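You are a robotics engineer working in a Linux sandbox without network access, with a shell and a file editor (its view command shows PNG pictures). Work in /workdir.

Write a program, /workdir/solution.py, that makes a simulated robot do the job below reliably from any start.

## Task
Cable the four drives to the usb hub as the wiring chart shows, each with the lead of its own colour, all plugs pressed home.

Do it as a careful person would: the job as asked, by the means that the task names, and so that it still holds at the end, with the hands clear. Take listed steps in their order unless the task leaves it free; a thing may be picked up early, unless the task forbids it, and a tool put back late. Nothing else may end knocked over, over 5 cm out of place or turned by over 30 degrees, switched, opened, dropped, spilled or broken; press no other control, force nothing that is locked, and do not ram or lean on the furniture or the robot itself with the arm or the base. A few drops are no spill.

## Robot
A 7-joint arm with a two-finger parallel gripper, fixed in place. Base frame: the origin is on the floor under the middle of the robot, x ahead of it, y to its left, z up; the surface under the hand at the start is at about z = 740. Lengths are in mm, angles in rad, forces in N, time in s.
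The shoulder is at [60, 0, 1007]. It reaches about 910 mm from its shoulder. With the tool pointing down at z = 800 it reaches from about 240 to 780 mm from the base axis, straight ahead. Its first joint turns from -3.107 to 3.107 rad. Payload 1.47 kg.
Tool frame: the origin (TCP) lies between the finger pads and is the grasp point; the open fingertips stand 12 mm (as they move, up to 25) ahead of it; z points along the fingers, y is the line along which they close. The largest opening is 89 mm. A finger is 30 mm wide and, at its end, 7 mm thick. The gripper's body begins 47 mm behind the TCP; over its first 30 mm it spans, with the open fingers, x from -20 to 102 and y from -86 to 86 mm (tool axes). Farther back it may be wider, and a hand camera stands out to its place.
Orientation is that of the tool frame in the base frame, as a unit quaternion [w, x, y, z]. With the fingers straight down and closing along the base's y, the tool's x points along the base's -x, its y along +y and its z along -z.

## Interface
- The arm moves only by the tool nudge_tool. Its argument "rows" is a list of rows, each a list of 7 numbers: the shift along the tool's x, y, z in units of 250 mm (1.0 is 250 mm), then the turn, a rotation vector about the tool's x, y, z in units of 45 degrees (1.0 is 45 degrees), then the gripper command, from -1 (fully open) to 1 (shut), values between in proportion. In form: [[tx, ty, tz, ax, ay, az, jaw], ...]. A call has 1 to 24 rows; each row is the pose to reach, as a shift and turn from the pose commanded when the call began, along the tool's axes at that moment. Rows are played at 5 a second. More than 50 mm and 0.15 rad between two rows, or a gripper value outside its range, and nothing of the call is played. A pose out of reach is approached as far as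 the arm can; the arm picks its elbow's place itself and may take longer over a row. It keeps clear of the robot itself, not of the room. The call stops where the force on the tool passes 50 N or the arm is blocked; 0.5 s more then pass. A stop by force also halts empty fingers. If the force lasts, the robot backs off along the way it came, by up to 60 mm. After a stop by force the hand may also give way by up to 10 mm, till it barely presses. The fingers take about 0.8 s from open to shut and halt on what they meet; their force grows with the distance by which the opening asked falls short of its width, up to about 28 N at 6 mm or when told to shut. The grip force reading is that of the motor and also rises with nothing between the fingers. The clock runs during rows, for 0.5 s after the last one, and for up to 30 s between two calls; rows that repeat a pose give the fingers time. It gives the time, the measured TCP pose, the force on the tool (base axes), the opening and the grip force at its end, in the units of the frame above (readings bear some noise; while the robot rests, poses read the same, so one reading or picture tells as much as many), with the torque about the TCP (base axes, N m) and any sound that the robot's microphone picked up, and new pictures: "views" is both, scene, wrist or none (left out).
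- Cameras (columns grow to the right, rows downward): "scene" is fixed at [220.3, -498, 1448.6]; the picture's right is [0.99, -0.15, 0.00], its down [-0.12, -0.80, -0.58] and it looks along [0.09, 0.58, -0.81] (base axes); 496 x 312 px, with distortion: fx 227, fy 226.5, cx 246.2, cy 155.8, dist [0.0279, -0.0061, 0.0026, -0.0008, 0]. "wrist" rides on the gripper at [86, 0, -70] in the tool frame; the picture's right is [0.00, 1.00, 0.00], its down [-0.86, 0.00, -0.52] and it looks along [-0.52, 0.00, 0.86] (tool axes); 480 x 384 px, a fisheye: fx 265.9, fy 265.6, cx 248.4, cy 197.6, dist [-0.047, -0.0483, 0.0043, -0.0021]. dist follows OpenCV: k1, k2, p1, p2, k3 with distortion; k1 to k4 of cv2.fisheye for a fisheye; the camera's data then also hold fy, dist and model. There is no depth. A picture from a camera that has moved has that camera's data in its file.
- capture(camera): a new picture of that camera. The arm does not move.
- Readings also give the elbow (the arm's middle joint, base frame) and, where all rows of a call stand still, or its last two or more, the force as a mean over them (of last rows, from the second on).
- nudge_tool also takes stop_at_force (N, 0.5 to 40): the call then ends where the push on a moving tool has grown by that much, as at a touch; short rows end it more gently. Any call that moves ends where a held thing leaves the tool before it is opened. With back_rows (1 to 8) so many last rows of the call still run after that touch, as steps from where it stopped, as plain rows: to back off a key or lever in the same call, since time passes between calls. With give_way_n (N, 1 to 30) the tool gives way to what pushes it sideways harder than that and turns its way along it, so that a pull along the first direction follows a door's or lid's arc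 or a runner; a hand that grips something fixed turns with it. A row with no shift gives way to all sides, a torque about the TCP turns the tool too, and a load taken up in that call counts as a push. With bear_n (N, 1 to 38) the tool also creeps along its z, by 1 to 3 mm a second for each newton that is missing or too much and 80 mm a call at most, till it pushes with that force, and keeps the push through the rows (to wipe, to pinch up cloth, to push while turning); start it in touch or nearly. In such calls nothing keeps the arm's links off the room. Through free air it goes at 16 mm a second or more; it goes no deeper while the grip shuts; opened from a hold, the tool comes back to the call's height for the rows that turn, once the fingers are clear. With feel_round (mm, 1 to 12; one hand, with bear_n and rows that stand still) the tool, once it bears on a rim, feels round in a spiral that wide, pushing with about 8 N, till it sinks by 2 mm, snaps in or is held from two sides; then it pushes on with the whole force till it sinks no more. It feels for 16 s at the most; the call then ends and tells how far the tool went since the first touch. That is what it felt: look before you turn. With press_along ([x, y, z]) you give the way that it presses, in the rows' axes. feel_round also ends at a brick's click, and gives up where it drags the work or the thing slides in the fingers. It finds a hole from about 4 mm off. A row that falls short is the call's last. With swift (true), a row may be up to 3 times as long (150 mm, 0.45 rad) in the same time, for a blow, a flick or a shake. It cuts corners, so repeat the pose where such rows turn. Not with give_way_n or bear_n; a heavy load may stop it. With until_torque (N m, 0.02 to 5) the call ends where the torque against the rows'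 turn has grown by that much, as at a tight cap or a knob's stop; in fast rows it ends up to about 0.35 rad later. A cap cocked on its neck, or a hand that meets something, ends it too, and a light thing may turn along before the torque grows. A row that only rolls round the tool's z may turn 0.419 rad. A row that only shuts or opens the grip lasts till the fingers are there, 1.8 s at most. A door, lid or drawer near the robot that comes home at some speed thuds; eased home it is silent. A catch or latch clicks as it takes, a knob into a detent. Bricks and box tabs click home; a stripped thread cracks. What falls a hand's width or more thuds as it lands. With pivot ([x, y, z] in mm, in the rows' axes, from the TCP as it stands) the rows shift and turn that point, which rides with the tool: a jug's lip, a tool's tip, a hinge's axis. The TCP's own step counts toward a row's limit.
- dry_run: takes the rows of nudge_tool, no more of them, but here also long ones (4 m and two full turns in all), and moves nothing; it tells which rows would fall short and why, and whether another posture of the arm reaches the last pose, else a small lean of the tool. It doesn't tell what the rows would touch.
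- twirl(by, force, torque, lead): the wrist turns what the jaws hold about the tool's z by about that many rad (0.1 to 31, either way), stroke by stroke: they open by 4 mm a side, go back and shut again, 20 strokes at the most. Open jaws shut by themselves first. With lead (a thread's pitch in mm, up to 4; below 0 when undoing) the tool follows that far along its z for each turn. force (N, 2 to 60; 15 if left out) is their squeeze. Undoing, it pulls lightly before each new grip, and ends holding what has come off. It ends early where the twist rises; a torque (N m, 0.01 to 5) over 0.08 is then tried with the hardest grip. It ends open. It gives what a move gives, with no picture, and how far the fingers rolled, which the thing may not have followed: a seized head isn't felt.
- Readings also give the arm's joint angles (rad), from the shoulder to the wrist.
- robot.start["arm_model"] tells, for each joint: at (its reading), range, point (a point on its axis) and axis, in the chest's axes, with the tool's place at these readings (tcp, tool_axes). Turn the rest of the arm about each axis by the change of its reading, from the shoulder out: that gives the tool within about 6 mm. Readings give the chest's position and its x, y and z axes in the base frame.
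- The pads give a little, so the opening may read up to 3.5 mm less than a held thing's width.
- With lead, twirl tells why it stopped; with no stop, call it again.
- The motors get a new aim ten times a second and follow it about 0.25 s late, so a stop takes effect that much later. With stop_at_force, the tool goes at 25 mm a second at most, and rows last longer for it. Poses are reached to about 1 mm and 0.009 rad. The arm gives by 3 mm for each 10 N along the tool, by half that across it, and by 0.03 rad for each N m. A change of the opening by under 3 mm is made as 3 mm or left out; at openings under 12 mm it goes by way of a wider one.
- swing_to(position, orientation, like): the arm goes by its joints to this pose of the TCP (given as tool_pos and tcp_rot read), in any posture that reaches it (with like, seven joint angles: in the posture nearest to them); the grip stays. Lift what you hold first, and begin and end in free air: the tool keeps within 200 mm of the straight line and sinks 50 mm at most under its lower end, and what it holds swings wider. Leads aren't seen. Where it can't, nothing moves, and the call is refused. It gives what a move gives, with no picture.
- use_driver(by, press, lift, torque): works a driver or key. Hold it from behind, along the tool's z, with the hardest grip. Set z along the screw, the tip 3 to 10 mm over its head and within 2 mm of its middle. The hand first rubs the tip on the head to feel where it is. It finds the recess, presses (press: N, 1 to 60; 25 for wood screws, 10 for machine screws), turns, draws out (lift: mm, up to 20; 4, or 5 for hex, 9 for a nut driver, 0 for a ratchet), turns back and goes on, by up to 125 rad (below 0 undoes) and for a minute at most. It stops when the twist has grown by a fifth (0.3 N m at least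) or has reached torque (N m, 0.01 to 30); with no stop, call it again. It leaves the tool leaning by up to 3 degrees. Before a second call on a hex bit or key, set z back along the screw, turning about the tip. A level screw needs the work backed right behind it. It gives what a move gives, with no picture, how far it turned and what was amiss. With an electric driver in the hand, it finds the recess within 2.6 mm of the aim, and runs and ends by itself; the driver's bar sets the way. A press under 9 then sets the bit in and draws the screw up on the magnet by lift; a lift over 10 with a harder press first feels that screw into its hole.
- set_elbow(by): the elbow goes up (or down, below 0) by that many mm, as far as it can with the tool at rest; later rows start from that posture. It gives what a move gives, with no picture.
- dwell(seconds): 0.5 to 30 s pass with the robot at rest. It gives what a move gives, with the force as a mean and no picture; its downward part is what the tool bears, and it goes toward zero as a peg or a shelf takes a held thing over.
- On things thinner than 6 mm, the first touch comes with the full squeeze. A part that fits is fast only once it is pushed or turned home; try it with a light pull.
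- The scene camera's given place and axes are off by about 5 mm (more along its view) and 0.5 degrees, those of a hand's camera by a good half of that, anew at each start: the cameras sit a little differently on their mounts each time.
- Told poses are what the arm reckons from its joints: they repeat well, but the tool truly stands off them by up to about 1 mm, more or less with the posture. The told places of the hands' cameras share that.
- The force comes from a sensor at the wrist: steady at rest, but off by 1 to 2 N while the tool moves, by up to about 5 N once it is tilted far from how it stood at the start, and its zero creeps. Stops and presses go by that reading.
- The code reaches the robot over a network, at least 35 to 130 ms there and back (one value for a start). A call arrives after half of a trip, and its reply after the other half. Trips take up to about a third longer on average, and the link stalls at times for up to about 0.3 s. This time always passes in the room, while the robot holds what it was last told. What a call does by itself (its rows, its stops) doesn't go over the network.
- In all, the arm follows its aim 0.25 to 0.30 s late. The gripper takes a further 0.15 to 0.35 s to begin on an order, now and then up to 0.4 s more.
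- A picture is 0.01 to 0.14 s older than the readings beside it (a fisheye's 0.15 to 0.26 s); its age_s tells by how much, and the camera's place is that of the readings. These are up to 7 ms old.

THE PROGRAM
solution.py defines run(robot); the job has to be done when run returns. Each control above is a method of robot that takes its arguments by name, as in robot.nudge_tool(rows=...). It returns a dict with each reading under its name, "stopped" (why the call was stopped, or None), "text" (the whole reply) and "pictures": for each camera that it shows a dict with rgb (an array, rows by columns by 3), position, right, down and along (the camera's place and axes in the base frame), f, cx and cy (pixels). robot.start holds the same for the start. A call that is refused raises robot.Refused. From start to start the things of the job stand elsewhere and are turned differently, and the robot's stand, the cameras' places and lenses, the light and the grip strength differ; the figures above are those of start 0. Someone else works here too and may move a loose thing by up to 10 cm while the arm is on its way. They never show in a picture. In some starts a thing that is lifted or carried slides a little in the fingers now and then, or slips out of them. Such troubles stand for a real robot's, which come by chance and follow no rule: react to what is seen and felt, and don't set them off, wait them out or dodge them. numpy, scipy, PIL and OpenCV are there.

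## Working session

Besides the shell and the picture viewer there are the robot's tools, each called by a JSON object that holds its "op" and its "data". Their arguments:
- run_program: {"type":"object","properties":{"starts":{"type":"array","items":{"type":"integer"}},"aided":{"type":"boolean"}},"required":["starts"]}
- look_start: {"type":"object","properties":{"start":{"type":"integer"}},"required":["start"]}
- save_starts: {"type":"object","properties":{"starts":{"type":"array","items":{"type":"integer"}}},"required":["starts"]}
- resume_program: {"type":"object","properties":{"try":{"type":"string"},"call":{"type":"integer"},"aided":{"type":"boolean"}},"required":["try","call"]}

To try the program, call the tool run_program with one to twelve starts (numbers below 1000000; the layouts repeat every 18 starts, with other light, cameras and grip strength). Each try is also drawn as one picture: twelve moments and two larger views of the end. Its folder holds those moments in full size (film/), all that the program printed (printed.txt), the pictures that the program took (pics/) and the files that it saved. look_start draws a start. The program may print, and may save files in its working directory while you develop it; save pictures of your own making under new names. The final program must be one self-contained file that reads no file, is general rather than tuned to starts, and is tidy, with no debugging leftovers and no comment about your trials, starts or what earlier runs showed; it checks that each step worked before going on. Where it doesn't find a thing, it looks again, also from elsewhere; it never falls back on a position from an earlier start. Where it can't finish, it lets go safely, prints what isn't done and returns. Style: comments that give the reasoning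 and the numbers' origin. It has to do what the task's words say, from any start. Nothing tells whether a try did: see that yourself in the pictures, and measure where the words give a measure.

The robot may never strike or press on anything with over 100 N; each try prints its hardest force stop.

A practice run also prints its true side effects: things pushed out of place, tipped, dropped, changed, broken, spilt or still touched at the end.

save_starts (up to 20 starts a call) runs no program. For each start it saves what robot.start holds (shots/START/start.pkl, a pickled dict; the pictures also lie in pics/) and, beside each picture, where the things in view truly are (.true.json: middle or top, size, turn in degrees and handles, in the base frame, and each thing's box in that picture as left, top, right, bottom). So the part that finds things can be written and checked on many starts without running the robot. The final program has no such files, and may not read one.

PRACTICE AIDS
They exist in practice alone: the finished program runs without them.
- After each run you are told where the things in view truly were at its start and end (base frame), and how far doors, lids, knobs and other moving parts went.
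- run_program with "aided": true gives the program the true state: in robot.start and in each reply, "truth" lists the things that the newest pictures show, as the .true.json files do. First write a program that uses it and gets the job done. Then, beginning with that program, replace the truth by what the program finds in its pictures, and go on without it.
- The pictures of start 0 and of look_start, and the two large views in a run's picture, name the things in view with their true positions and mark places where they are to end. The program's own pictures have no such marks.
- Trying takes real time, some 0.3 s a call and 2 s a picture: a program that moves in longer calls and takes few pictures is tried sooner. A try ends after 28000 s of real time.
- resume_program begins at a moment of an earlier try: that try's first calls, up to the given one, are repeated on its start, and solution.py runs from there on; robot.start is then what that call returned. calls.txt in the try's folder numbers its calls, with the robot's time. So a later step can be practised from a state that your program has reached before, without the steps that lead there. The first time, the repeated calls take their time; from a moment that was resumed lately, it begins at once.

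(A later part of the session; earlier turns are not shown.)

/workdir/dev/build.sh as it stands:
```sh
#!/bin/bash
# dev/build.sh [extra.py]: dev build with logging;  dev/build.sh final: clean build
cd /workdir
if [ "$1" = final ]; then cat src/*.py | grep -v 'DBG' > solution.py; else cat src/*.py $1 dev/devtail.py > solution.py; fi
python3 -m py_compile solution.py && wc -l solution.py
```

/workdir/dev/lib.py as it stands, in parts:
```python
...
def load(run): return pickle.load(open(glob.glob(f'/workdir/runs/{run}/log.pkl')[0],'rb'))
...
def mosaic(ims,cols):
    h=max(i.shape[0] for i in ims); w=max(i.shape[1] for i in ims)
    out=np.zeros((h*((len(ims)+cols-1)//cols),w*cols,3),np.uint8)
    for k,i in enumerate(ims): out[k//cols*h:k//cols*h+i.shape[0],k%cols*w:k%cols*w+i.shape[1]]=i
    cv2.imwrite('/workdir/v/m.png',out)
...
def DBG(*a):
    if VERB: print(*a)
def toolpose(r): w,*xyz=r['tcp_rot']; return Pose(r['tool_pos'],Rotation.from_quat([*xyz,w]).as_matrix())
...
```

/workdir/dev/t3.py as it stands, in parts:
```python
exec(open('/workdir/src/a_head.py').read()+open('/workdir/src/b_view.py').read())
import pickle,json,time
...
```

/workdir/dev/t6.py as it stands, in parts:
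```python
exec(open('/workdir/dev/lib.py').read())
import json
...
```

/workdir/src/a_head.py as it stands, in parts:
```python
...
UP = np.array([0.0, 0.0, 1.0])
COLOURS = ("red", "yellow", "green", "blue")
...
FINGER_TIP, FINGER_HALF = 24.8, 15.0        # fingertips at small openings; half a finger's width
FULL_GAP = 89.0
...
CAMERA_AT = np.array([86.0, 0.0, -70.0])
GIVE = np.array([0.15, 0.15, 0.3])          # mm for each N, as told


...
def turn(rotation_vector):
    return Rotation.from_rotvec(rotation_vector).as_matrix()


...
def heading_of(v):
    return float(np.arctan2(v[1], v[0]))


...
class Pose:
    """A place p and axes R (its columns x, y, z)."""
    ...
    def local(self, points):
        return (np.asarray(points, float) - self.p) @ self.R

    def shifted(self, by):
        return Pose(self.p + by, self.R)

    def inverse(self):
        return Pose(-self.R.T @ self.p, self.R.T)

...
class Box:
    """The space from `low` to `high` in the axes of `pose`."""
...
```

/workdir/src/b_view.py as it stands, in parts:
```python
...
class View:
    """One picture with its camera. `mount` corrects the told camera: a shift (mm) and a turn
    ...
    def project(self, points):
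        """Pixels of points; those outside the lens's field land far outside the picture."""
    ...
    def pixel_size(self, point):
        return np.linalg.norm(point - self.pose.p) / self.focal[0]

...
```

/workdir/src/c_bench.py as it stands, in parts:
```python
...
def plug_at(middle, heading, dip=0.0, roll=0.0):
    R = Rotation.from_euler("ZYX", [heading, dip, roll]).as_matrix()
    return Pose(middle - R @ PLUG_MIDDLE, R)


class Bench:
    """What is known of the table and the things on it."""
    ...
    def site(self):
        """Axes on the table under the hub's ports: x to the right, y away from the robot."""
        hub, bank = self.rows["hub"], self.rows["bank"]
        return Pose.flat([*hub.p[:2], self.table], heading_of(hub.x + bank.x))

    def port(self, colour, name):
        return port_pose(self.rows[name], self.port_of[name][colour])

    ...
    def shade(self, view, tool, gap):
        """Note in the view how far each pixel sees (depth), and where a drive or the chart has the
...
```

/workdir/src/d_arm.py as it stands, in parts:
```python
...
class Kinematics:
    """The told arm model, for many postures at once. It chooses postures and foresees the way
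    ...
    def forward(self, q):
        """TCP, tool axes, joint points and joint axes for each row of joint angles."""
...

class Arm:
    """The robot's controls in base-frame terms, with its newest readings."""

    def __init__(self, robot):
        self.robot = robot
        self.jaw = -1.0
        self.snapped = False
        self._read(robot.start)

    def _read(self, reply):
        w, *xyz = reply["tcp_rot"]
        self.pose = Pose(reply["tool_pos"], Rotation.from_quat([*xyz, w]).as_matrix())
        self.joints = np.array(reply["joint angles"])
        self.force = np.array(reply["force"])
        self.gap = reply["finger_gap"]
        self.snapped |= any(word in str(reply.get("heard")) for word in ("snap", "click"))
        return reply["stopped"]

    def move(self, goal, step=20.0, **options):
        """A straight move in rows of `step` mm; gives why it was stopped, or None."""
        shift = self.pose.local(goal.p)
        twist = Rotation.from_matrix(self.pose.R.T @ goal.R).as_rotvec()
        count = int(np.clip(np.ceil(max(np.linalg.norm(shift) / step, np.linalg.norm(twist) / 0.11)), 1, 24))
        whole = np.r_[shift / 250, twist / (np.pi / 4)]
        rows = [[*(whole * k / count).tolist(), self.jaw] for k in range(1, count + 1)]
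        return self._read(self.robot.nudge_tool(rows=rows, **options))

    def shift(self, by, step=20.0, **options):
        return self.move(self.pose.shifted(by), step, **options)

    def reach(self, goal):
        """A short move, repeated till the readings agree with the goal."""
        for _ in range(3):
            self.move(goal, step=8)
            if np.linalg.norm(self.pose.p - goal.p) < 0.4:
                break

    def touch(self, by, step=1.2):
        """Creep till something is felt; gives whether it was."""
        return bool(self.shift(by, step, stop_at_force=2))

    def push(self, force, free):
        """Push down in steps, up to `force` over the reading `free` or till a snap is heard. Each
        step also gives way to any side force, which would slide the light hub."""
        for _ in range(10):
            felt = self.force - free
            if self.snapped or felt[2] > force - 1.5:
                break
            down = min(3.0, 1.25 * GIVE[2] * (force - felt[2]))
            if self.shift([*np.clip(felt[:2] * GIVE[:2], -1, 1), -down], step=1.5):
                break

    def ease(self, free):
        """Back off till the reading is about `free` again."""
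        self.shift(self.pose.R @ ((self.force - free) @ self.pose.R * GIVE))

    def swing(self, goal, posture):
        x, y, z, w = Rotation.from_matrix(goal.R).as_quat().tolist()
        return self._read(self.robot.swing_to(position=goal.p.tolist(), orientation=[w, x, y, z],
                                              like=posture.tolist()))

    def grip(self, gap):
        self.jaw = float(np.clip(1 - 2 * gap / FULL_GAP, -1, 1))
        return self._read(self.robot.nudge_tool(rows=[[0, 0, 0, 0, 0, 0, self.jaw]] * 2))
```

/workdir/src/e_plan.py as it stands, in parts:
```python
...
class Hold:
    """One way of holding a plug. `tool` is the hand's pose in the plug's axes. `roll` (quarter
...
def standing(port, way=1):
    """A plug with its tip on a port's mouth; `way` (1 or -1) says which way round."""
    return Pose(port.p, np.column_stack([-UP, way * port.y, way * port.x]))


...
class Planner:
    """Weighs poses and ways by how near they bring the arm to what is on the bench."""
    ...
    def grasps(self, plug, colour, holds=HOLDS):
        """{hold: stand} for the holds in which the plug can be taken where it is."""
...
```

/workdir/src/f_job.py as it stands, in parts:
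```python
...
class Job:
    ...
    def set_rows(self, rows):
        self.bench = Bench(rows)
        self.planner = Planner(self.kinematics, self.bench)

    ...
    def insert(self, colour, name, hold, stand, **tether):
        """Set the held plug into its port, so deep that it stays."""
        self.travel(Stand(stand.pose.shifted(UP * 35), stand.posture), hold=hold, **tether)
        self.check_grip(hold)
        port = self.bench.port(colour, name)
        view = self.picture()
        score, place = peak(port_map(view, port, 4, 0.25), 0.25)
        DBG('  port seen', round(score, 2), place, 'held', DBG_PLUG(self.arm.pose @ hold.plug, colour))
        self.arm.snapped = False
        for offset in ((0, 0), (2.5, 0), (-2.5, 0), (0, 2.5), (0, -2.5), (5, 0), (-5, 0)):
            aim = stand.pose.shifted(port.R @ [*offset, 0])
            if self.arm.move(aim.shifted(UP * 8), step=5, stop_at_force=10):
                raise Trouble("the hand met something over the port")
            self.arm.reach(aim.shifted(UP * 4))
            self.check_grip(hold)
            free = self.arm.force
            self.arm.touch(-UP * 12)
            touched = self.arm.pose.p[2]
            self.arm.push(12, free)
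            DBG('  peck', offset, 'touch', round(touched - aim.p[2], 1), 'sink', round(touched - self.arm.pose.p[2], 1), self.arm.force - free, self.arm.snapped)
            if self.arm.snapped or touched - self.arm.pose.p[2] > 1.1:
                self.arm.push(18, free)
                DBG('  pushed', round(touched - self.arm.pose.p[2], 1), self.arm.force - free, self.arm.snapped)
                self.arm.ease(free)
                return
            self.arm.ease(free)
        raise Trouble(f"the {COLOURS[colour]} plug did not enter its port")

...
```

```bash
cd /workdir && awk '$1>=54 && $1<=57' runs/012_start4/trace.txt | cut -c1-130; python3 - <<'EOF'
s=open('/workdir/src/d_arm.py').read()
i=s.index('class Arm:')
s=s[:i]+'''class Arm:
    """The robot's controls in base-frame terms, with its newest readings. Rows count from the
    pose last commanded, `aim`, which under load lies well beyond the measured `pose`."""

    def __init__(self, robot):
        self.robot = robot
        self.jaw = -1.0
        self.snapped = False
        self._read(robot.start, None)

    def _read(self, reply, aim):
        w, *xyz = reply["tcp_rot"]
        self.pose = Pose(reply["tool_pos"], Rotation.from_quat([*xyz, w]).as_matrix())
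        self.aim = self.pose if aim is None or reply["stopped"] else aim
        self.joints = np.array(reply["joint angles"])
        self.force = np.array(reply["force"])
        self.gap = reply["finger_gap"]
        self.snapped |= any(word in str(reply.get("heard")) for word in ("snap", "click"))
        return reply["stopped"]

    def follow(self, poses, **options):
        """One row for each pose; gives why the call was stopped, or None."""
        steps = [self.aim.inverse() @ pose for pose in poses]
        rows = [np.r_[step.p / 250, Rotation.from_matrix(step.R).as_rotvec() / (np.pi / 4), self.jaw].tolist()
                for step in steps]
        return self._read(self.robot.nudge_tool(rows=rows, **options), poses[-1])

    def move(self, goal, step=20.0, **options):
        """A straight move in rows of `step` mm."""
        shift, twist = goal.p - self.aim.p, Rotation.from_matrix(goal.R @ self.aim.R.T).as_rotvec()
        count = int(np.clip(np.ceil(max(np.linalg.norm(shift) / step, np.linalg.norm(twist) / 0.11)), 1, 24))
        return self.follow([Pose(self.aim.p + share * shift, turn(share * twist) @ self.aim.R)
                            for share in np.arange(1, count + 1) / count], **options)

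    def shift(self, by, step=20.0, **options):
        return self.move(self.aim.shifted(by), step, **options)

    def reach(self, goal):
        """A short move, with a correction where the joints' friction leaves the tool off the goal."""
        self.move(goal, step=8)
        for _ in range(2):
            if np.linalg.norm(self.pose.p - goal.p) > 0.5:
                self.shift(0.5 * (goal.p - self.pose.p))

    def touch(self, by, step=1.2):
        """Creep till something is felt; gives whether it was."""
        return bool(self.shift(by, step, stop_at_force=2))

    def push(self, force, free):
        """Push down in steps, up to `force` over the reading `free` or till a snap is heard. Each
        step also gives way to any side force, which would slide the light hub."""
        for _ in range(14):
            felt = self.force - free
            if self.snapped or felt[2] > force - 1.5:
                break
            if self.shift([*np.clip(0.3 * felt[:2], -1, 1), -min(5.0, GIVE * (force - felt[2]))], step=2):
                break

    def ease(self):
        """Stop pushing."""
        self.move(self.pose, step=8)

    def swing(self, goal, posture):
        x, y, z, w = Rotation.from_matrix(goal.R).as_quat().tolist()
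        return self._read(self.robot.swing_to(position=goal.p.tolist(), orientation=[w, x, y, z],
                                              like=posture.tolist()), goal)

    def grip(self, gap):
        self.jaw = float(np.clip(1 - 2 * gap / FULL_GAP, -1, 1))
        return self.follow([self.aim] * 2)


'''
open('/workdir/src/d_arm.py','w').write(s)
s=open('/workdir/src/a_head.py').read()
s=s.replace("GIVE = np.array([0.15, 0.15, 0.3])          # mm for each N, as told\n","GIVE = 0.7                                  # mm that the aim must go on for each N of push\n")
open('/workdir/src/a_head.py','w').write(s)
s=open('/workdir/src/f_job.py').read()
s=s.replace("ease(free)","ease()")
open('/workdir/src/f_job.py','w').write(s)
EOF
cat > dev/resume.py <<'EOF'

def restore(robot, run, call, jaw):
    import pickle
    st = pickle.load(open(f"/workdir/shots/{int(run.split('start')[1]) % 18}/start.pkl", 'rb'))
    try: st = pickle.load(open(f'/workdir/runs/{run}/start.pkl', 'rb'))
    except Exception: pass
    robot.start = dict(robot.start); robot.start.setdefault('arm_model', st['arm_model'])
    job = Job(robot); job.arm.jaw = jaw
    S = [s for s in pickle.load(open(f'/workdir/runs/{run}/states.pkl', 'rb')) if s[0] <= call][-1]
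    job.mount = S[2]; job.set_rows({k: Pose(*v) for k, v in S[3].items()}); b = job.bench
    b.chart = Box((-240, -85, -10), (180, 245, 0), Pose(*S[4])); b.seated = S[5]; b.port_of = {'hub': [2, 0, 3, 1], 'bank': [0, 1, 2, 3]}
    return job
def TRUE(tag, c, near):
    T = [t for t in SPY.capture(camera='wrist')['truth'] if t['name'] == COLOURS[c] + ' usb plug']
    t = min(T, key=lambda t: np.linalg.norm(t['centre'] - near.p)); print(tag, near.local(t['centre']) - [0, 0, 22], 'tilt', t['tilt'], 'yaw', t['yaw'], SPY.last['force'], SPY.last['finger_gap'])
EOF
cat > dev/x.py <<'EOF'
def run(robot):
    job = restore(robot, '012_start4', 392, 1.0); a = job.arm; port = job.bench.port(1, 'bank'); hold = Hold(40, True, 0)
    way = np.sign(a.pose.y @ port.y) * np.sign(hold.tool.y[1]); aim = standing(port, way) @ hold.tool
    print(port.local((a.pose @ hold.plug).p))
    a.move(aim.shifted(UP * 8), step=5); print(a.pose.p - a.aim.p); a.move(aim.shifted(UP * 4)); print(a.pose.p - a.aim.p); TRUE('above', 1, port)
    free = a.force; a.touch(-UP * 12); print(SPY.last['text']); TRUE('touch', 1, port)
    for F in (12, 18, 22):
        a.push(F, free); TRUE(F, 1, port); print(port.local((a.pose @ hold.plug).p), a.pose.p - a.aim.p, a.snapped)
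    print(SPY.last['text'])
    a.ease(); TRUE('ease', 1, port); a.grip(18); TRUE('open', 1, port); print(a.pose.p - a.aim.p)
    a.grip(26); TRUE('open more', 1, port); a.grip(18); TRUE('open', 1, port)
    B = np.array([FINGER_HALF, 0, FINGER_TIP]); depth = 4
    def at(x, z, R): return Pose(port.at([x, 0, z]) - R @ B, R)
    b = port.local(a.pose.at(B)); print('B', b)
    a.move(at(0, b[2] + 5, a.aim.R), step=5); TRUE('deeper', 1, port)
    a.move(at(0, 34, a.aim.R), step=5); TRUE('up', 1, port); a.grip(8); TRUE('closed', 1, port)
    free = a.force; a.touch(-UP * 12); print(port.local(a.pose.at(B)))
    for F in (20, 30, 40):
        a.push(F, free); TRUE(F, 1, port); print(port.local(a.pose.at(B)), a.snapped)
    a.ease(); TRUE('end', 1, port)
EOF
cat dev/resume.py dev/x.py > /tmp/x.py; dev/build.sh /tmp/x.py
```

```text
54 swing t=67.7 p=[409.8, -132.3, 803.8] F=[0.2, -0.4, 0.4] gap=27.9 q=[0.3, 0.9, -0.7, 1.6, 0.2, 1.8, 2.7]  
56 nudge t=68.8 p=[393.5, -131.0, 785.4] F=[0.5, -0.2, 0.1] gap=27.9 q=[0.3, 0.9, -0.7, 1.6, 0.2, 1.8, 2.7]  
1330 solution.py
```

{"op": "resume_program", "data": {"try": "012_start4", "call": 392, "aided": true}}

```text
start 4: the program ran to its end; ended at 489 s after 35 calls; force stops 1, the hardest at 50 N; side effects: wire yellow lead b is still touched; wire yellow lead is still touched; picture: runs/013_start4/film.png
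truly, at the start (base frame, mm): red usb lead middle [438.0, -68.0, 743.0]; red usb plug middle [284.0, -46.0, 744.0], turned -94.0 degrees; red usb plug middle [594.0, -66.0, 744.0], turned -94.0 degrees; yellow usb lead middle [452.0, 276.0, 743.0]; yellow usb plug middle [302.0, 235.0, 744.0], turned -79.0 degrees; yellow usb plug middle [607.0, 292.0, 744.0], turned -79.0 degrees; green usb lead middle [430.0, 204.0, 743.0]; green usb plug middle [275.0, 198.0, 744.0], turned -92.0 degrees; green usb plug middle [585.0, 185.0, 744.0], turned -92.0 degrees; blue usb lead middle [510.0, -156.0, 743.0]; blue usb plug middle [357.0, -129.0, 744.0], turned -95.0 degrees; blue usb plug middle [665.0, -157.0, 744.0], turned -95.0 degrees; usb hub middle [375.0, 60.0, 764.0], turned -94.0 degrees; drive bank middle [510.0, 65.0, 785.0], turned -88.0 degrees
truly, at the end (base frame, mm): red usb lead middle [438.0, -68.0, 743.0]; red usb plug middle [284.0, -46.0, 744.0], turned -94.0 degrees; red usb plug middle [594.0, -66.0, 744.0], turned -94.0 degrees; yellow usb lead middle [421.0, 91.0, 903.0]; yellow usb plug middle [375.0, 123.0, 801.0], turned 176.0 degrees; yellow usb plug middle [477.0, 85.0, 843.0], turned 2.0 degrees; green usb lead middle [430.0, 204.0, 743.0]; green usb plug middle [275.0, 198.0, 744.0], turned -92.0 degrees; green usb plug middle [585.0, 185.0, 744.0], turned -92.0 degrees; blue usb lead middle [494.0, 66.0, 845.0]; blue usb plug middle [481.0, 1.0, 844.0], turned 4.0 degrees; blue usb plug middle [395.0, 95.0, 792.0], turned -74.0 degrees; drive bank middle [510.0, 65.0, 785.0], turned -88.0 degrees; usb hub middle [375.0, 60.0, 764.0], turned -94.0 degrees; wiring chart middle [759.0, 97.0, 873.0], turned -89.0 degrees; power pack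 middle [520.0, -250.0, 753.0], turned 4.0 degrees
truly, parts that move: door lever turns from 0 (shut) to 40 (open) degrees: -0 at the start, -0 to -0 on the way, -0 at the end; brown card box left side turns from 90 (shut) to 0 (open) degrees: 0 at the start, 0 to 0 on the way, 0 at the end; brown card box left front ear turns from 90 (shut) to 0 (open) degrees: -0 at the start, -0 to -0 on the way, -0 at the end; brown card box left lid wing turns from 90 (shut) to 0 (open) degrees: 0 at the start, 0 to 0 on the way, 0 at the end
[-0.2  0.5 35. ]
[-0.1 -0.5 -0.1]
[-0.1 -0.9  0.3]
above [0.7 0.4 2.9] tilt 1 yaw 7.0 [-0.3, -0.2, -0.2] 16.3
clock: 468.6
tool_pos: [475.8, 109.2, 869.1]
tcp_rot: [0.303, 0.631, 0.652, -0.293]
force: [0.0, -0.1, 1.2]
ft_torque: [0.01, -0.04, 0.04]
finger_gap: 16.3
gripper_force: 27.9
joint angles: [0.684, 0.356, -0.079, 2.009, -0.686, 1.393, -0.653]
elbow: [179.9, 92.0, 1263.2]
joints allow a turn about the tool's z of: [3.84, -2.443]
chest position: [0.3, 0.0, 1007.0]
chest axes: [[1.0, 0.0, 0.0], [0.0, 1.0, 0.0], [0.0, 0.0, 1.0]]
stops so far: 1, the hardest at 50 N
stopped in row 5: the force on the tool changed by as much as was asked; the commanded pose now lies on the row's line, as far along as the tool got
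touch [-0.3  0.5 -0.1] tilt 1 yaw 7.0 [0.0, -0.1, 1.2] 16.3
12 [-0.3  0.5 -2.1] tilt 1 yaw 7.0 [-1.5, 0.1, 13.3] 16.3
[ 0.1  0.5 -1.2] [0.5 0.6 5.1] False
18 [-1.2  1.5 -4.1] tilt 2 yaw 3.0 [-2.0, 0.7, 16.9] 16.0
[-1.4  0.9 -3. ] [1.2 2.1 6.4] False
22 [-2.2  0.5 -5.1] tilt 4 yaw 3.0 [-1.7, 0.8, 20.9] 16.0
[-1.9  0.7 -4.2] [1.4 2.5 8.6] False
clock: 472.9
tool_pos: [476.1, 112.0, 863.0]
tcp_rot: [0.311, 0.63, 0.647, -0.296]
force: [-1.7, 0.8, 20.9]
ft_torque: [-0.49, -0.04, 0.01]
finger_gap: 16.0
gripper_force: 28.3
joint angles: [0.691, 0.38, -0.077, 1.998, -0.693, 1.396, -0.63]
elbow: [184.1, 97.0, 1260.0]
joints allow a turn about the tool's z of: [4.887, -2.443]
chest position: [-0.0, 0.0, 1007.0]
chest axes: [[1.0, 0.0, 0.0004], [0.0, 1.0, 0.0], [-0.0004, 0.0, 1.0]]
stops so far: 1, the hardest at 50 N
ease [-2.2  0.5 -5.1] tilt 4 yaw 3.0 [-0.6, -0.5, 3.3] 16.0
open [-1.2  1.5 -4.1] tilt 3 yaw 2.0 [-0.4, 0.0, 0.1] 18.1
[ 0.1  0.3 -1. ]
open more [-1.2  1.5 -4.1] tilt 4 yaw 2.0 [-0.5, -0.1, 0.2] 26.0
open [-1.2  1.5 -4.1] tilt 3 yaw 2.0 [-0.2, -0.1, 0.2] 18.1
B [-17.7   0.8   4.6]
deeper [ 1.7  0.4 -3.1] tilt 6 yaw 2.0 [-0.5, 0.1, 0.1] 18.1
up [ 1.7  0.4 -3.1] tilt 6 yaw 2.0 [-0.3, 0.0, 0.1] 18.1
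closed [ 1.7  0.4 -3.1] tilt 6 yaw 2.0 [-0.3, 0.0, -0.1] 8.0
[-0.7 -0.7 31.1]
20 [ 0.8  1.4 -4.1] tilt 4 yaw 2.0 [-3.2, 0.5, 19.6] 8.7
[-1.5  0.3 29.5] False
30 [-0.3  0.5 -9.1] tilt 0 yaw 2.0 [-2.8, 1.9, 18.0] 8.7
[-3.8 -0.4 24.4] True
40 [-0.3  0.5 -9.1] tilt 0 yaw 2.0 [-2.8, 1.9, 18.0] 8.7
[-3.8 -0.4 24.4] True
end [-0.3  0.5 -9.1] tilt 0 yaw 2.0 [-0.6, 1.0, 1.7] 8.0
real 39 cpu 1
```

```bash
cd /workdir && cat >> dev/lib.py <<'EOF'
def DBG2(*a): DBG(*a)
def state(run,call):
    S=[s for s in pickle.load(open(f'/workdir/runs/{run}/states.pkl','rb')) if s[0]<=call][-1]
    b=Bench({k:Pose(*v) for k,v in S[3].items()}); b.chart=Box((-240,-85,-10),(180,245,0),Pose(*S[4])); b.seated=set(S[5]); b.port_of={'hub':[2,0,3,1],'bank':[0,1,2,3]}
    return b,S[2],S[1]
def mkview(b,mount,r):
    v=View(r['pictures']['wrist'],mount); b.shade(v,toolpose(r),r['finger_gap']); return v
EOF
cat > dev/t7.py <<'EOF'
exec(open('/workdir/dev/lib.py').read())
ims=[]
for run,items in (('012_start4',[(57,3),(116,3),(235,3),(302,1),(376,1)]),('012_start17',[(58,3),(135,3),(273,3),(49,3),(49,1)])):
    L=dict(load(run))
    for n,c in items:
        b,mount,_=state(run,n); r=L[str(n)]; v=mkview(b,mount,r)
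        T=[np.array(t['centre']) for t in r['truth'] if t['name']==COLOURS[c]+' usb plug' and t['tilt']>20]
        t=min(T,key=lambda t:np.linalg.norm(t-r['tool_pos'])); u,w=v.project(t).astype(int); h=int(35/v.pixel_size(t))
        cut=lambda im: cv2.resize(cv2.getRectSubPix(im,(2*h,2*h),(u+.5,w+.5)),(280,280),interpolation=cv2.INTER_NEAREST)
        ims.append(np.vstack([cut(np.ascontiguousarray(v.rgb[:,:,::-1])),cut(np.uint8(np.dstack([v.paint[...,c]]*2+[v.cable[...,c]])*255))]))
        print(run,n,v.rgb[w-1:w+2,u-1:u+2].mean((0,1)),np.median(v.rgb[w-h:w+h,u-h:u+h],axis=(0,1)))
mosaic(ims,5)
EOF
python3 dev/t7.py
```

```text
012_start4 57 [ 68.7 110.3 177.9] [101. 116. 144.]
012_start4 116 [ 37.6  80.9 160.9] [114. 131. 155.]
012_start4 235 [ 79.7 116.2 178.4] [43. 54. 67.]
012_start4 302 [165.6 146.8  58.9] [83. 96. 84.]
012_start4 376 [106.6  87.8  25.8] [68. 77. 72.]
012_start17 58 [ 54.   84.2 141.4] [ 90.  92. 110.]
012_start17 135 [107.  138.1 194.3] [141. 139. 155.]
012_start17 273 [ 45.1  79.  139.1] [47. 53. 60.]
012_start17 49 [ 40.   74.9 133.6] [128. 123. 125.]
012_start17 49 [167.3 135.4  54.6] [nan nan nan]
numpy/_core/fromnumeric.py:3860: RuntimeWarning: Mean of empty slice.
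  return _methods._mean(a, axis=axis, dtype=dtype,
numpy/_core/_methods.py:136: RuntimeWarning: invalid value encountered in divide
  ret = um.true_divide(
```

View /workdir/v/m.png

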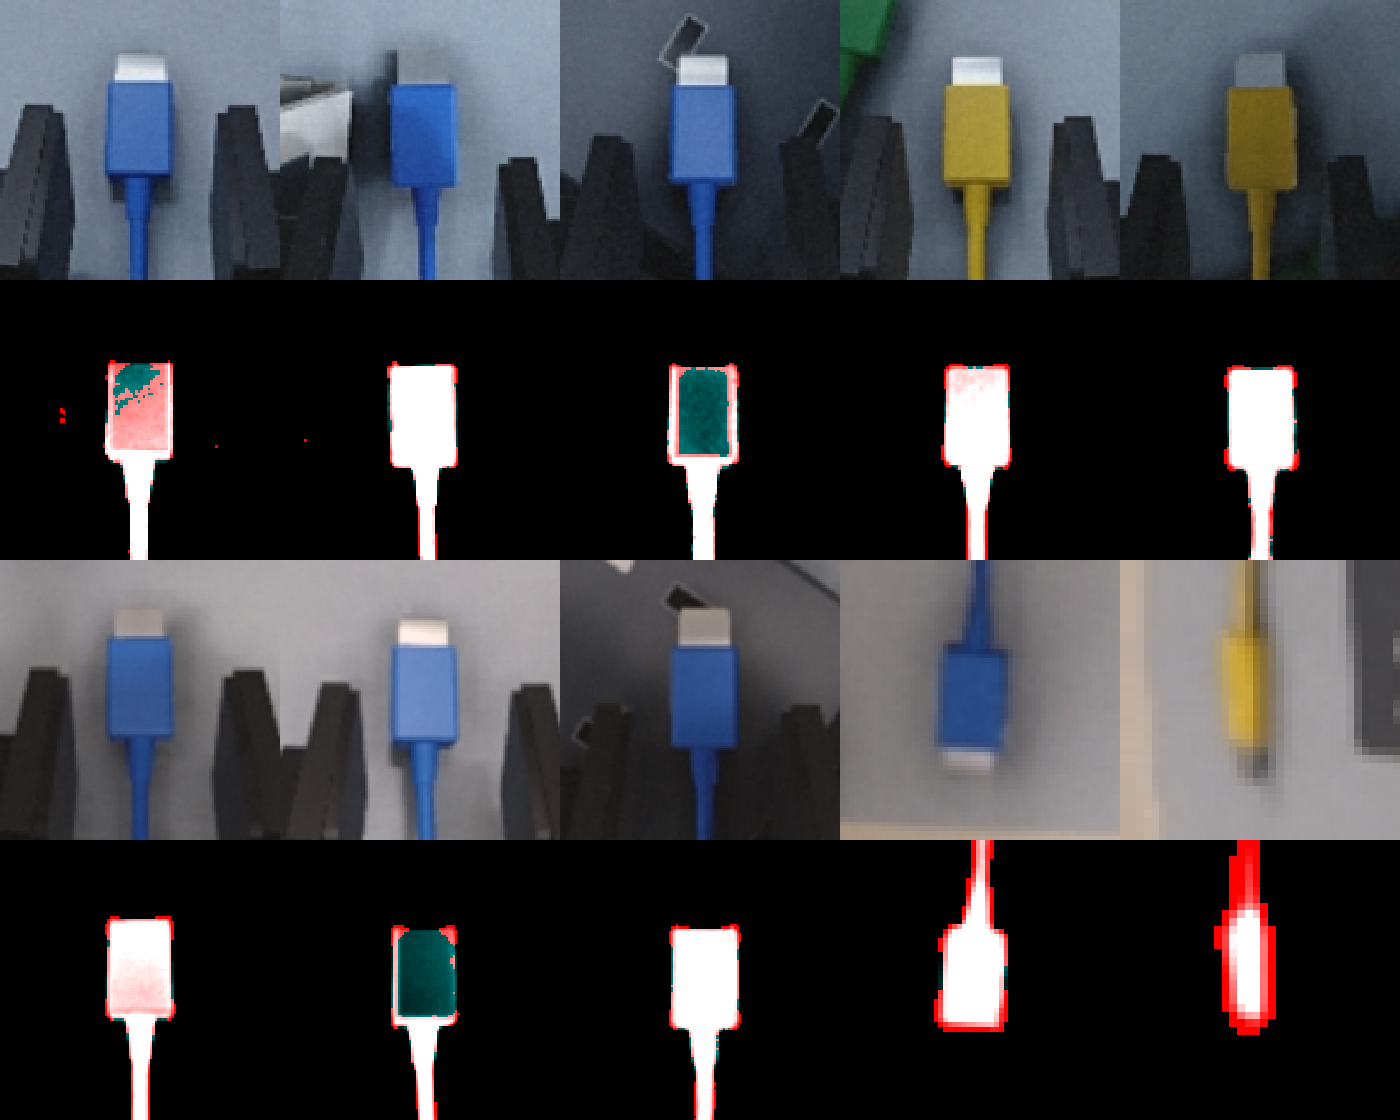

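```bash
cd /workdir && cat > dev/x.py <<'EOF'
def run(robot):
    job = Job(robot); a = job.arm; K = job.kinematics
    def go(q):
        q = np.array(q, float); p, R, _, _ = K.forward(q[None])
        try: a.swing(Pose(p[0], R[0]), q); print(q, 'ok', (a.joints - q).round(2).tolist(), p[0], np.linalg.norm(a.pose.p - p[0]).round(1))
        except robot.Refused as e:
            s = a.aim.inverse() @ Pose(p[0], R[0])
            r = robot.dry_run(rows=[np.r_[s.p / 250, Rotation.from_matrix(s.R).as_rotvec() / (np.pi / 4), -1].tolist()])
            print(q, 'REFUSED', p[0], r['text'][-260:].replace('\n', ' '))
    go([0.3, 0, 0, 1.6, 0, 1.5, 0])
    for q4 in (1.1, 1.0, 0.9, 0.8, 0.7, 0.6): go([0.3, 0.6, 0, q4, 0, 1.5, 0])
    for q7 in (-2.2, -2.6, -2.85):
        for q6 in (1.7, 1.9, 2.1, 2.3): go([0.3, 0.5, 0, 1.2, 0, q6, q7])
    go([0.3, 0, 0, 1.6, 0, 1.5, 0])
    for q4 in (2.5, 2.7, 2.85, 3.0): go([0.3, -1.0, 0, q4, 0, 0.9, 0])
    for q6 in (0.3, 0, -0.4, -0.8, -1.2): go([0.3, -0.3, 0, 2.4, 0, q6, 0])
EOF
dev/build.sh dev/x.py
```

```text
1311 solution.py
```

{"op": "run_program", "data": {"starts": [17], "aided": true}}

```text
start 17: the program ran to its end; ended at 43 s after 29 calls; force stops 0; side effects: none; picture: runs/014_start17/film.png
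truly, at the start (base frame, mm): red usb lead middle [472.0, 355.0, 743.0]; red usb plug middle [353.0, 253.0, 744.0], turned -45.0 degrees; red usb plug middle [572.0, 473.0, 744.0], turned -45.0 degrees; yellow usb lead middle [268.0, 621.0, 743.0]; yellow usb plug middle [159.0, 509.0, 744.0], turned -49.0 degrees; yellow usb plug middle [393.0, 713.0, 744.0], turned -49.0 degrees; green usb lead middle [278.0, 538.0, 743.0]; green usb plug middle [190.0, 410.0, 744.0], turned -39.0 degrees; green usb plug middle [386.0, 650.0, 744.0], turned -39.0 degrees; blue usb lead middle [525.0, 316.0, 743.0]; blue usb plug middle [399.0, 225.0, 744.0], turned -50.0 degrees; blue usb plug middle [635.0, 426.0, 744.0], turned -50.0 degrees; brown card box left front ear middle [584.0, 122.0, 741.0], turned to -0.0 degrees (shut 90.0, open 0.0); brown card box inner wall middle [634.0, 5.0, 741.0], turned to 0.0 degrees (shut 90.0, open 0.0); brown card box wall top middle [652.0, 22.0, 741.0], turned to -0.0 degrees (shut 90.0, open 0.0); brown card box left side middle [653.0, 191.0, 741.0], turned to 0.0 degrees (shut 90.0, open 0.0)
truly, at the end (base frame, mm): red usb lead middle [472.0, 355.0, 743.0]; red usb plug middle [353.0, 253.0, 744.0], turned -45.0 degrees; red usb plug middle [572.0, 473.0, 744.0], turned -45.0 degrees; yellow usb lead middle [268.0, 621.0, 743.0]; yellow usb plug middle [159.0, 509.0, 744.0], turned -49.0 degrees; yellow usb plug middle [393.0, 713.0, 744.0], turned -49.0 degrees; green usb lead middle [278.0, 538.0, 743.0]; green usb plug middle [190.0, 410.0, 744.0], turned -39.0 degrees; green usb plug middle [386.0, 650.0, 744.0], turned -39.0 degrees; blue usb lead middle [525.0, 316.0, 743.0]; blue usb plug middle [399.0, 225.0,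 744.0], turned -50.0 degrees; blue usb plug middle [635.0, 426.0, 744.0], turned -50.0 degrees
truly, parts that move: brown card box left front ear turns from 90 (shut) to 0 (open) degrees: -0 at the start, -0 to -0 on the way, -0 at the end; brown card box inner wall turns from 90 (shut) to 0 (open) degrees: 0 at the start, 0 to 0 on the way, 0 at the end; brown card box wall top turns from 90 (shut) to 0 (open) degrees: -0 at the start, -0 to -0 on the way, -0 at the end; brown card box left side turns from 90 (shut) to 0 (open) degrees: 0 at the start, 0 to 0 on the way, 0 at the end; brown card box left back ear turns from 90 (shut) to 0 (open) degrees: 0 at the start, 0 to 0 on the way, 0 at the end; brown card box front wall turns from 90 (shut) to 0 (open) degrees: -0 at the start, -0 to -0 on the way, -0 at the end
 0.01, 0.0, -0.01, -0.0, 0.01, 0.0] [ 704.2  199.3 1225. ] 1.4
[ 0.3  0.5  0.   1.2  0.   1.7 -2.2] ok [-0.02, 0.0, 0.03, -0.0, -0.01, 0.0, 0.0] [ 582.2  161.7 1013.7] 0.8
[ 0.3  0.5  0.   1.2  0.   1.9 -2.2] ok [-0.03, -0.0, 0.04, 0.0, -0.01, -0.0, 0.01] [ 533.1  146.5 1016.7] 0.5
[ 0.3  0.5  0.   1.2  0.   2.1 -2.2] ok [-0.03, -0.0, 0.04, 0.0, -0.02, -0.01, 0.01] [ 485.5  131.7 1030. ] 0.7
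[ 0.3  0.5  0.   1.2  0.   2.3 -2.2] ok [-0.04, -0.0, 0.05, -0.0, -0.01, -0.0, 0.01] [ 441.3  118.1 1052.8] 0.5
[ 0.3  0.5  0.   1.2  0.   1.7 -2.6] ok [-0.03, 0.01, 0.04, -0.01, -0.01, 0.01, 0.01] [ 582.2  161.7 1013.7] 0.8
[ 0.3  0.5  0.   1.2  0.   1.9 -2.6] ok [-0.03, -0.0, 0.05, 0.0, -0.02, -0.0, 0.01] [ 533.   146.4 1016.8] 0.4
[ 0.3  0.5  0.   1.2  0.   2.1 -2.6] ok [-0.04, -0.0, 0.05, 0.0, -0.02, -0.0, 0.02] [ 485.4  131.7 1030. ] 0.6
[ 0.3  0.5  0.   1.2  0.   2.3 -2.6] ok [-0.04, -0.0, 0.06, 0.0, -0.01, -0.01, 0.02] [ 441.3  118.  1052.9] 0.6
[ 0.3  0.5  0.   1.2  0.   1.7 -2.9] ok [-0.03, 0.01, 0.04, -0.02, -0.02, 0.02, 0.01] [ 582.2  161.6 1013.7] 0.8
[ 0.3  0.5  0.   1.2  0.   1.9 -2.9] ok [-0.03, -0.0, 0.05, 0.0, -0.02, -0.0, 0.02] [ 533.   146.4 1016.8] 0.6
[ 0.3  0.5  0.   1.2  0.   2.1 -2.9] ok [-0.04, -0.0, 0.06, 0.0, -0.02, -0.01, 0.02] [ 485.4  131.7 1030. ] 0.3
[ 0.3  0.5  0.   1.2  0.   2.3 -2.9] ok [0.0, -0.0, 0.0, 0.0, -0.0, -0.0, 0.0] [ 441.3  118.  1052.9] 1.0
[0.3 0.  0.  1.6 0.  1.5 0. ] ok [0.09, -0.0, -0.09, 0.01, 0.0, -0.01, 0.0] [ 521.9  142.9 1124.1] 0.2
[ 0.3 -1.   0.   2.5  0.   0.9  0. ] ok [-0.01, 0.0, 0.0, -0.0, 0.01, -0.0, -0.01] [ 385.6  100.7 1180.5] 0.2
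[ 0.3 -1.   0.   2.7  0.   0.9  0. ] ok [-0.01, 0.0, 0.0, 0.0, 0.01, 0.0, -0.01] [ 369.5   95.7 1070. ] 0.3
[ 0.3 -1.   0.   2.9  0.   0.9  0. ] ok [-0.01, -0.0, 0.01, 0.0, 0.01, -0.01, -0.01] [343.7  87.8 990.6] 1.1
[ 0.3 -1.   0.   3.   0.   0.9  0. ] ok [-0.01, -0.0, 0.01, 0.0, 0.02, -0.0, -0.01] [307.   76.4 916. ] 0.5
[ 0.3 -0.3  0.   2.4  0.   0.3  0. ] ok [-0.03, 0.0, 0.03, -0.0, 0.02, 0.01, -0.01] [ 557.9  154.  1065.9] 0.3
[ 0.3 -0.3  0.   2.4  0.   0.   0. ] ok [-0.02, 0.0, 0.02, -0.0, 0.03, 0.0, -0.03] [ 585.3  162.5 1137.6] 0.4
[ 0.3 -0.3  0.   2.4  0.  -0.4  0. ] ok [0.04, 0.0, -0.03, -0.0, 0.03, 0.01, -0.03] [ 588.2  163.4 1240.1] 0.6
[ 0.3 -0.3  0.   2.4  0.  -0.8  0. ] ok [0.04, -0.0, -0.03, 0.0, 0.01, 0.01, -0.02] [ 552.7  152.4 1335.8] 0.6
[ 0.3 -0.3  0.   2.4  0.  -1.2  0. ] ok [0.04, 0.0, -0.03, 0.0, 0.0, -0.0, -0.01] [ 484.5  131.3 1409.5] 0.5
real 21 cpu 1
```

```bash
cd /workdir && grep -c REFUSED runs/014_start17/printed.txt; cat > dev/t8.py <<'EOF'
exec(open('/workdir/dev/lib.py').read())
b,m,_=state('012_start17',304); K=Kinematics(pickle.load(open('shots/17/start.pkl','rb'))); P=Planner(K,b)
plug=plug_at(b.site.at([-196,-36,4.5]),heading_of(b.site.x)+np.radians(-95))
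for h,s in P.grasps(plug,1).items(): print(h,s.pose.p,s.posture.round(2).tolist(),round(s.cost,2), K.forward(s.posture[None])[2][0,[3,5]].round().tolist())
EOF
python3 dev/t8.py
```

```text
0
H(-40,ahead,0) [152.  504.8 770.7] [1.66, 0.39, -0.2, 2.27, -1.64, 0.4, -0.81] 1.51 [[56.0, 159.0, 1258.0], [97.0, 386.0, 994.0]]
H(-40,behind,0) [152.  504.8 770.7] [1.66, 0.39, -0.2, 2.27, -1.64, 0.4, 2.34] 0.83 [[56.0, 160.0, 1258.0], [97.0, 386.0, 994.0]]
H(-20,ahead,0) [159.7 511.3 770.5] [1.71, 0.41, -0.31, 2.26, -0.46, 0.25, -1.97] 0.11 [[54.0, 163.0, 1256.0], [119.0, 385.0, 992.0]]
H(-20,behind,0) [159.7 511.3 770.5] [1.71, 0.41, -0.31, 2.26, -0.46, 0.25, 1.17] 0.11 [[54.0, 163.0, 1256.0], [119.0, 385.0, 992.0]]
H(0,ahead,0) [162.3 513.5 766.9] [1.37, 0.48, -0.0, 2.03, -0.0, 0.64, -2.47] 0.0 [[96.0, 178.0, 1243.0], [147.0, 439.0, 1014.0]]
H(0,behind,0) [162.3 513.5 766.9] [1.37, 0.48, -0.0, 2.03, -0.0, 0.64, 0.67] 0.0 [[95.0, 178.0, 1243.0], [147.0, 439.0, 1014.0]]
H(15,ahead,0) [166.8 517.3 769.9] [1.25, 0.61, 0.08, 1.76, 0.13, 0.99, -2.61] 0.04 [[124.0, 202.0, 1216.0], [192.0, 488.0, 1025.0]]
H(15,behind,0) [166.8 517.3 769.9] [1.26, 0.61, 0.06, 1.76, 0.14, 0.99, 0.52] 0.01 [[121.0, 202.0, 1217.0], [191.0, 488.0, 1025.0]]
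H(30,ahead,0) [170.2 520.2 771.1] [1.12, 0.82, 0.17, 1.43, 0.15, 1.35, -2.64] 0.17 [[160.0, 229.0, 1169.0], [244.0, 535.0, 1018.0]]
H(30,behind,0) [170.2 520.2 771.1] [1.19, 0.81, 0.09, 1.43, 0.21, 1.36, 0.47] 0.02 [[149.0, 233.0, 1170.0], [241.0, 536.0, 1019.0]]
H(40,ahead,0) [171.8 521.5 770.7] [1.1, 1.0, 0.19, 1.15, 0.18, 1.61, -2.64] 0.18 [[176.0, 249.0, 1122.0], [277.0, 563.0, 1003.0]]
H(40,behind,0) [171.8 521.5 770.7] [1.15, 0.99, 0.11, 1.15, 0.24, 1.62, 0.47] 0.7 [[168.0, 252.0, 1123.0], [275.0, 564.0, 1004.0]]
H(48,ahead,0) [172.6 522.2 769.8] [1.1, 1.19, 0.18, 0.85, 0.23, 1.85, -2.63] 0.14 [[183.0, 264.0, 1068.0], [303.0, 584.0, 984.0]]
```

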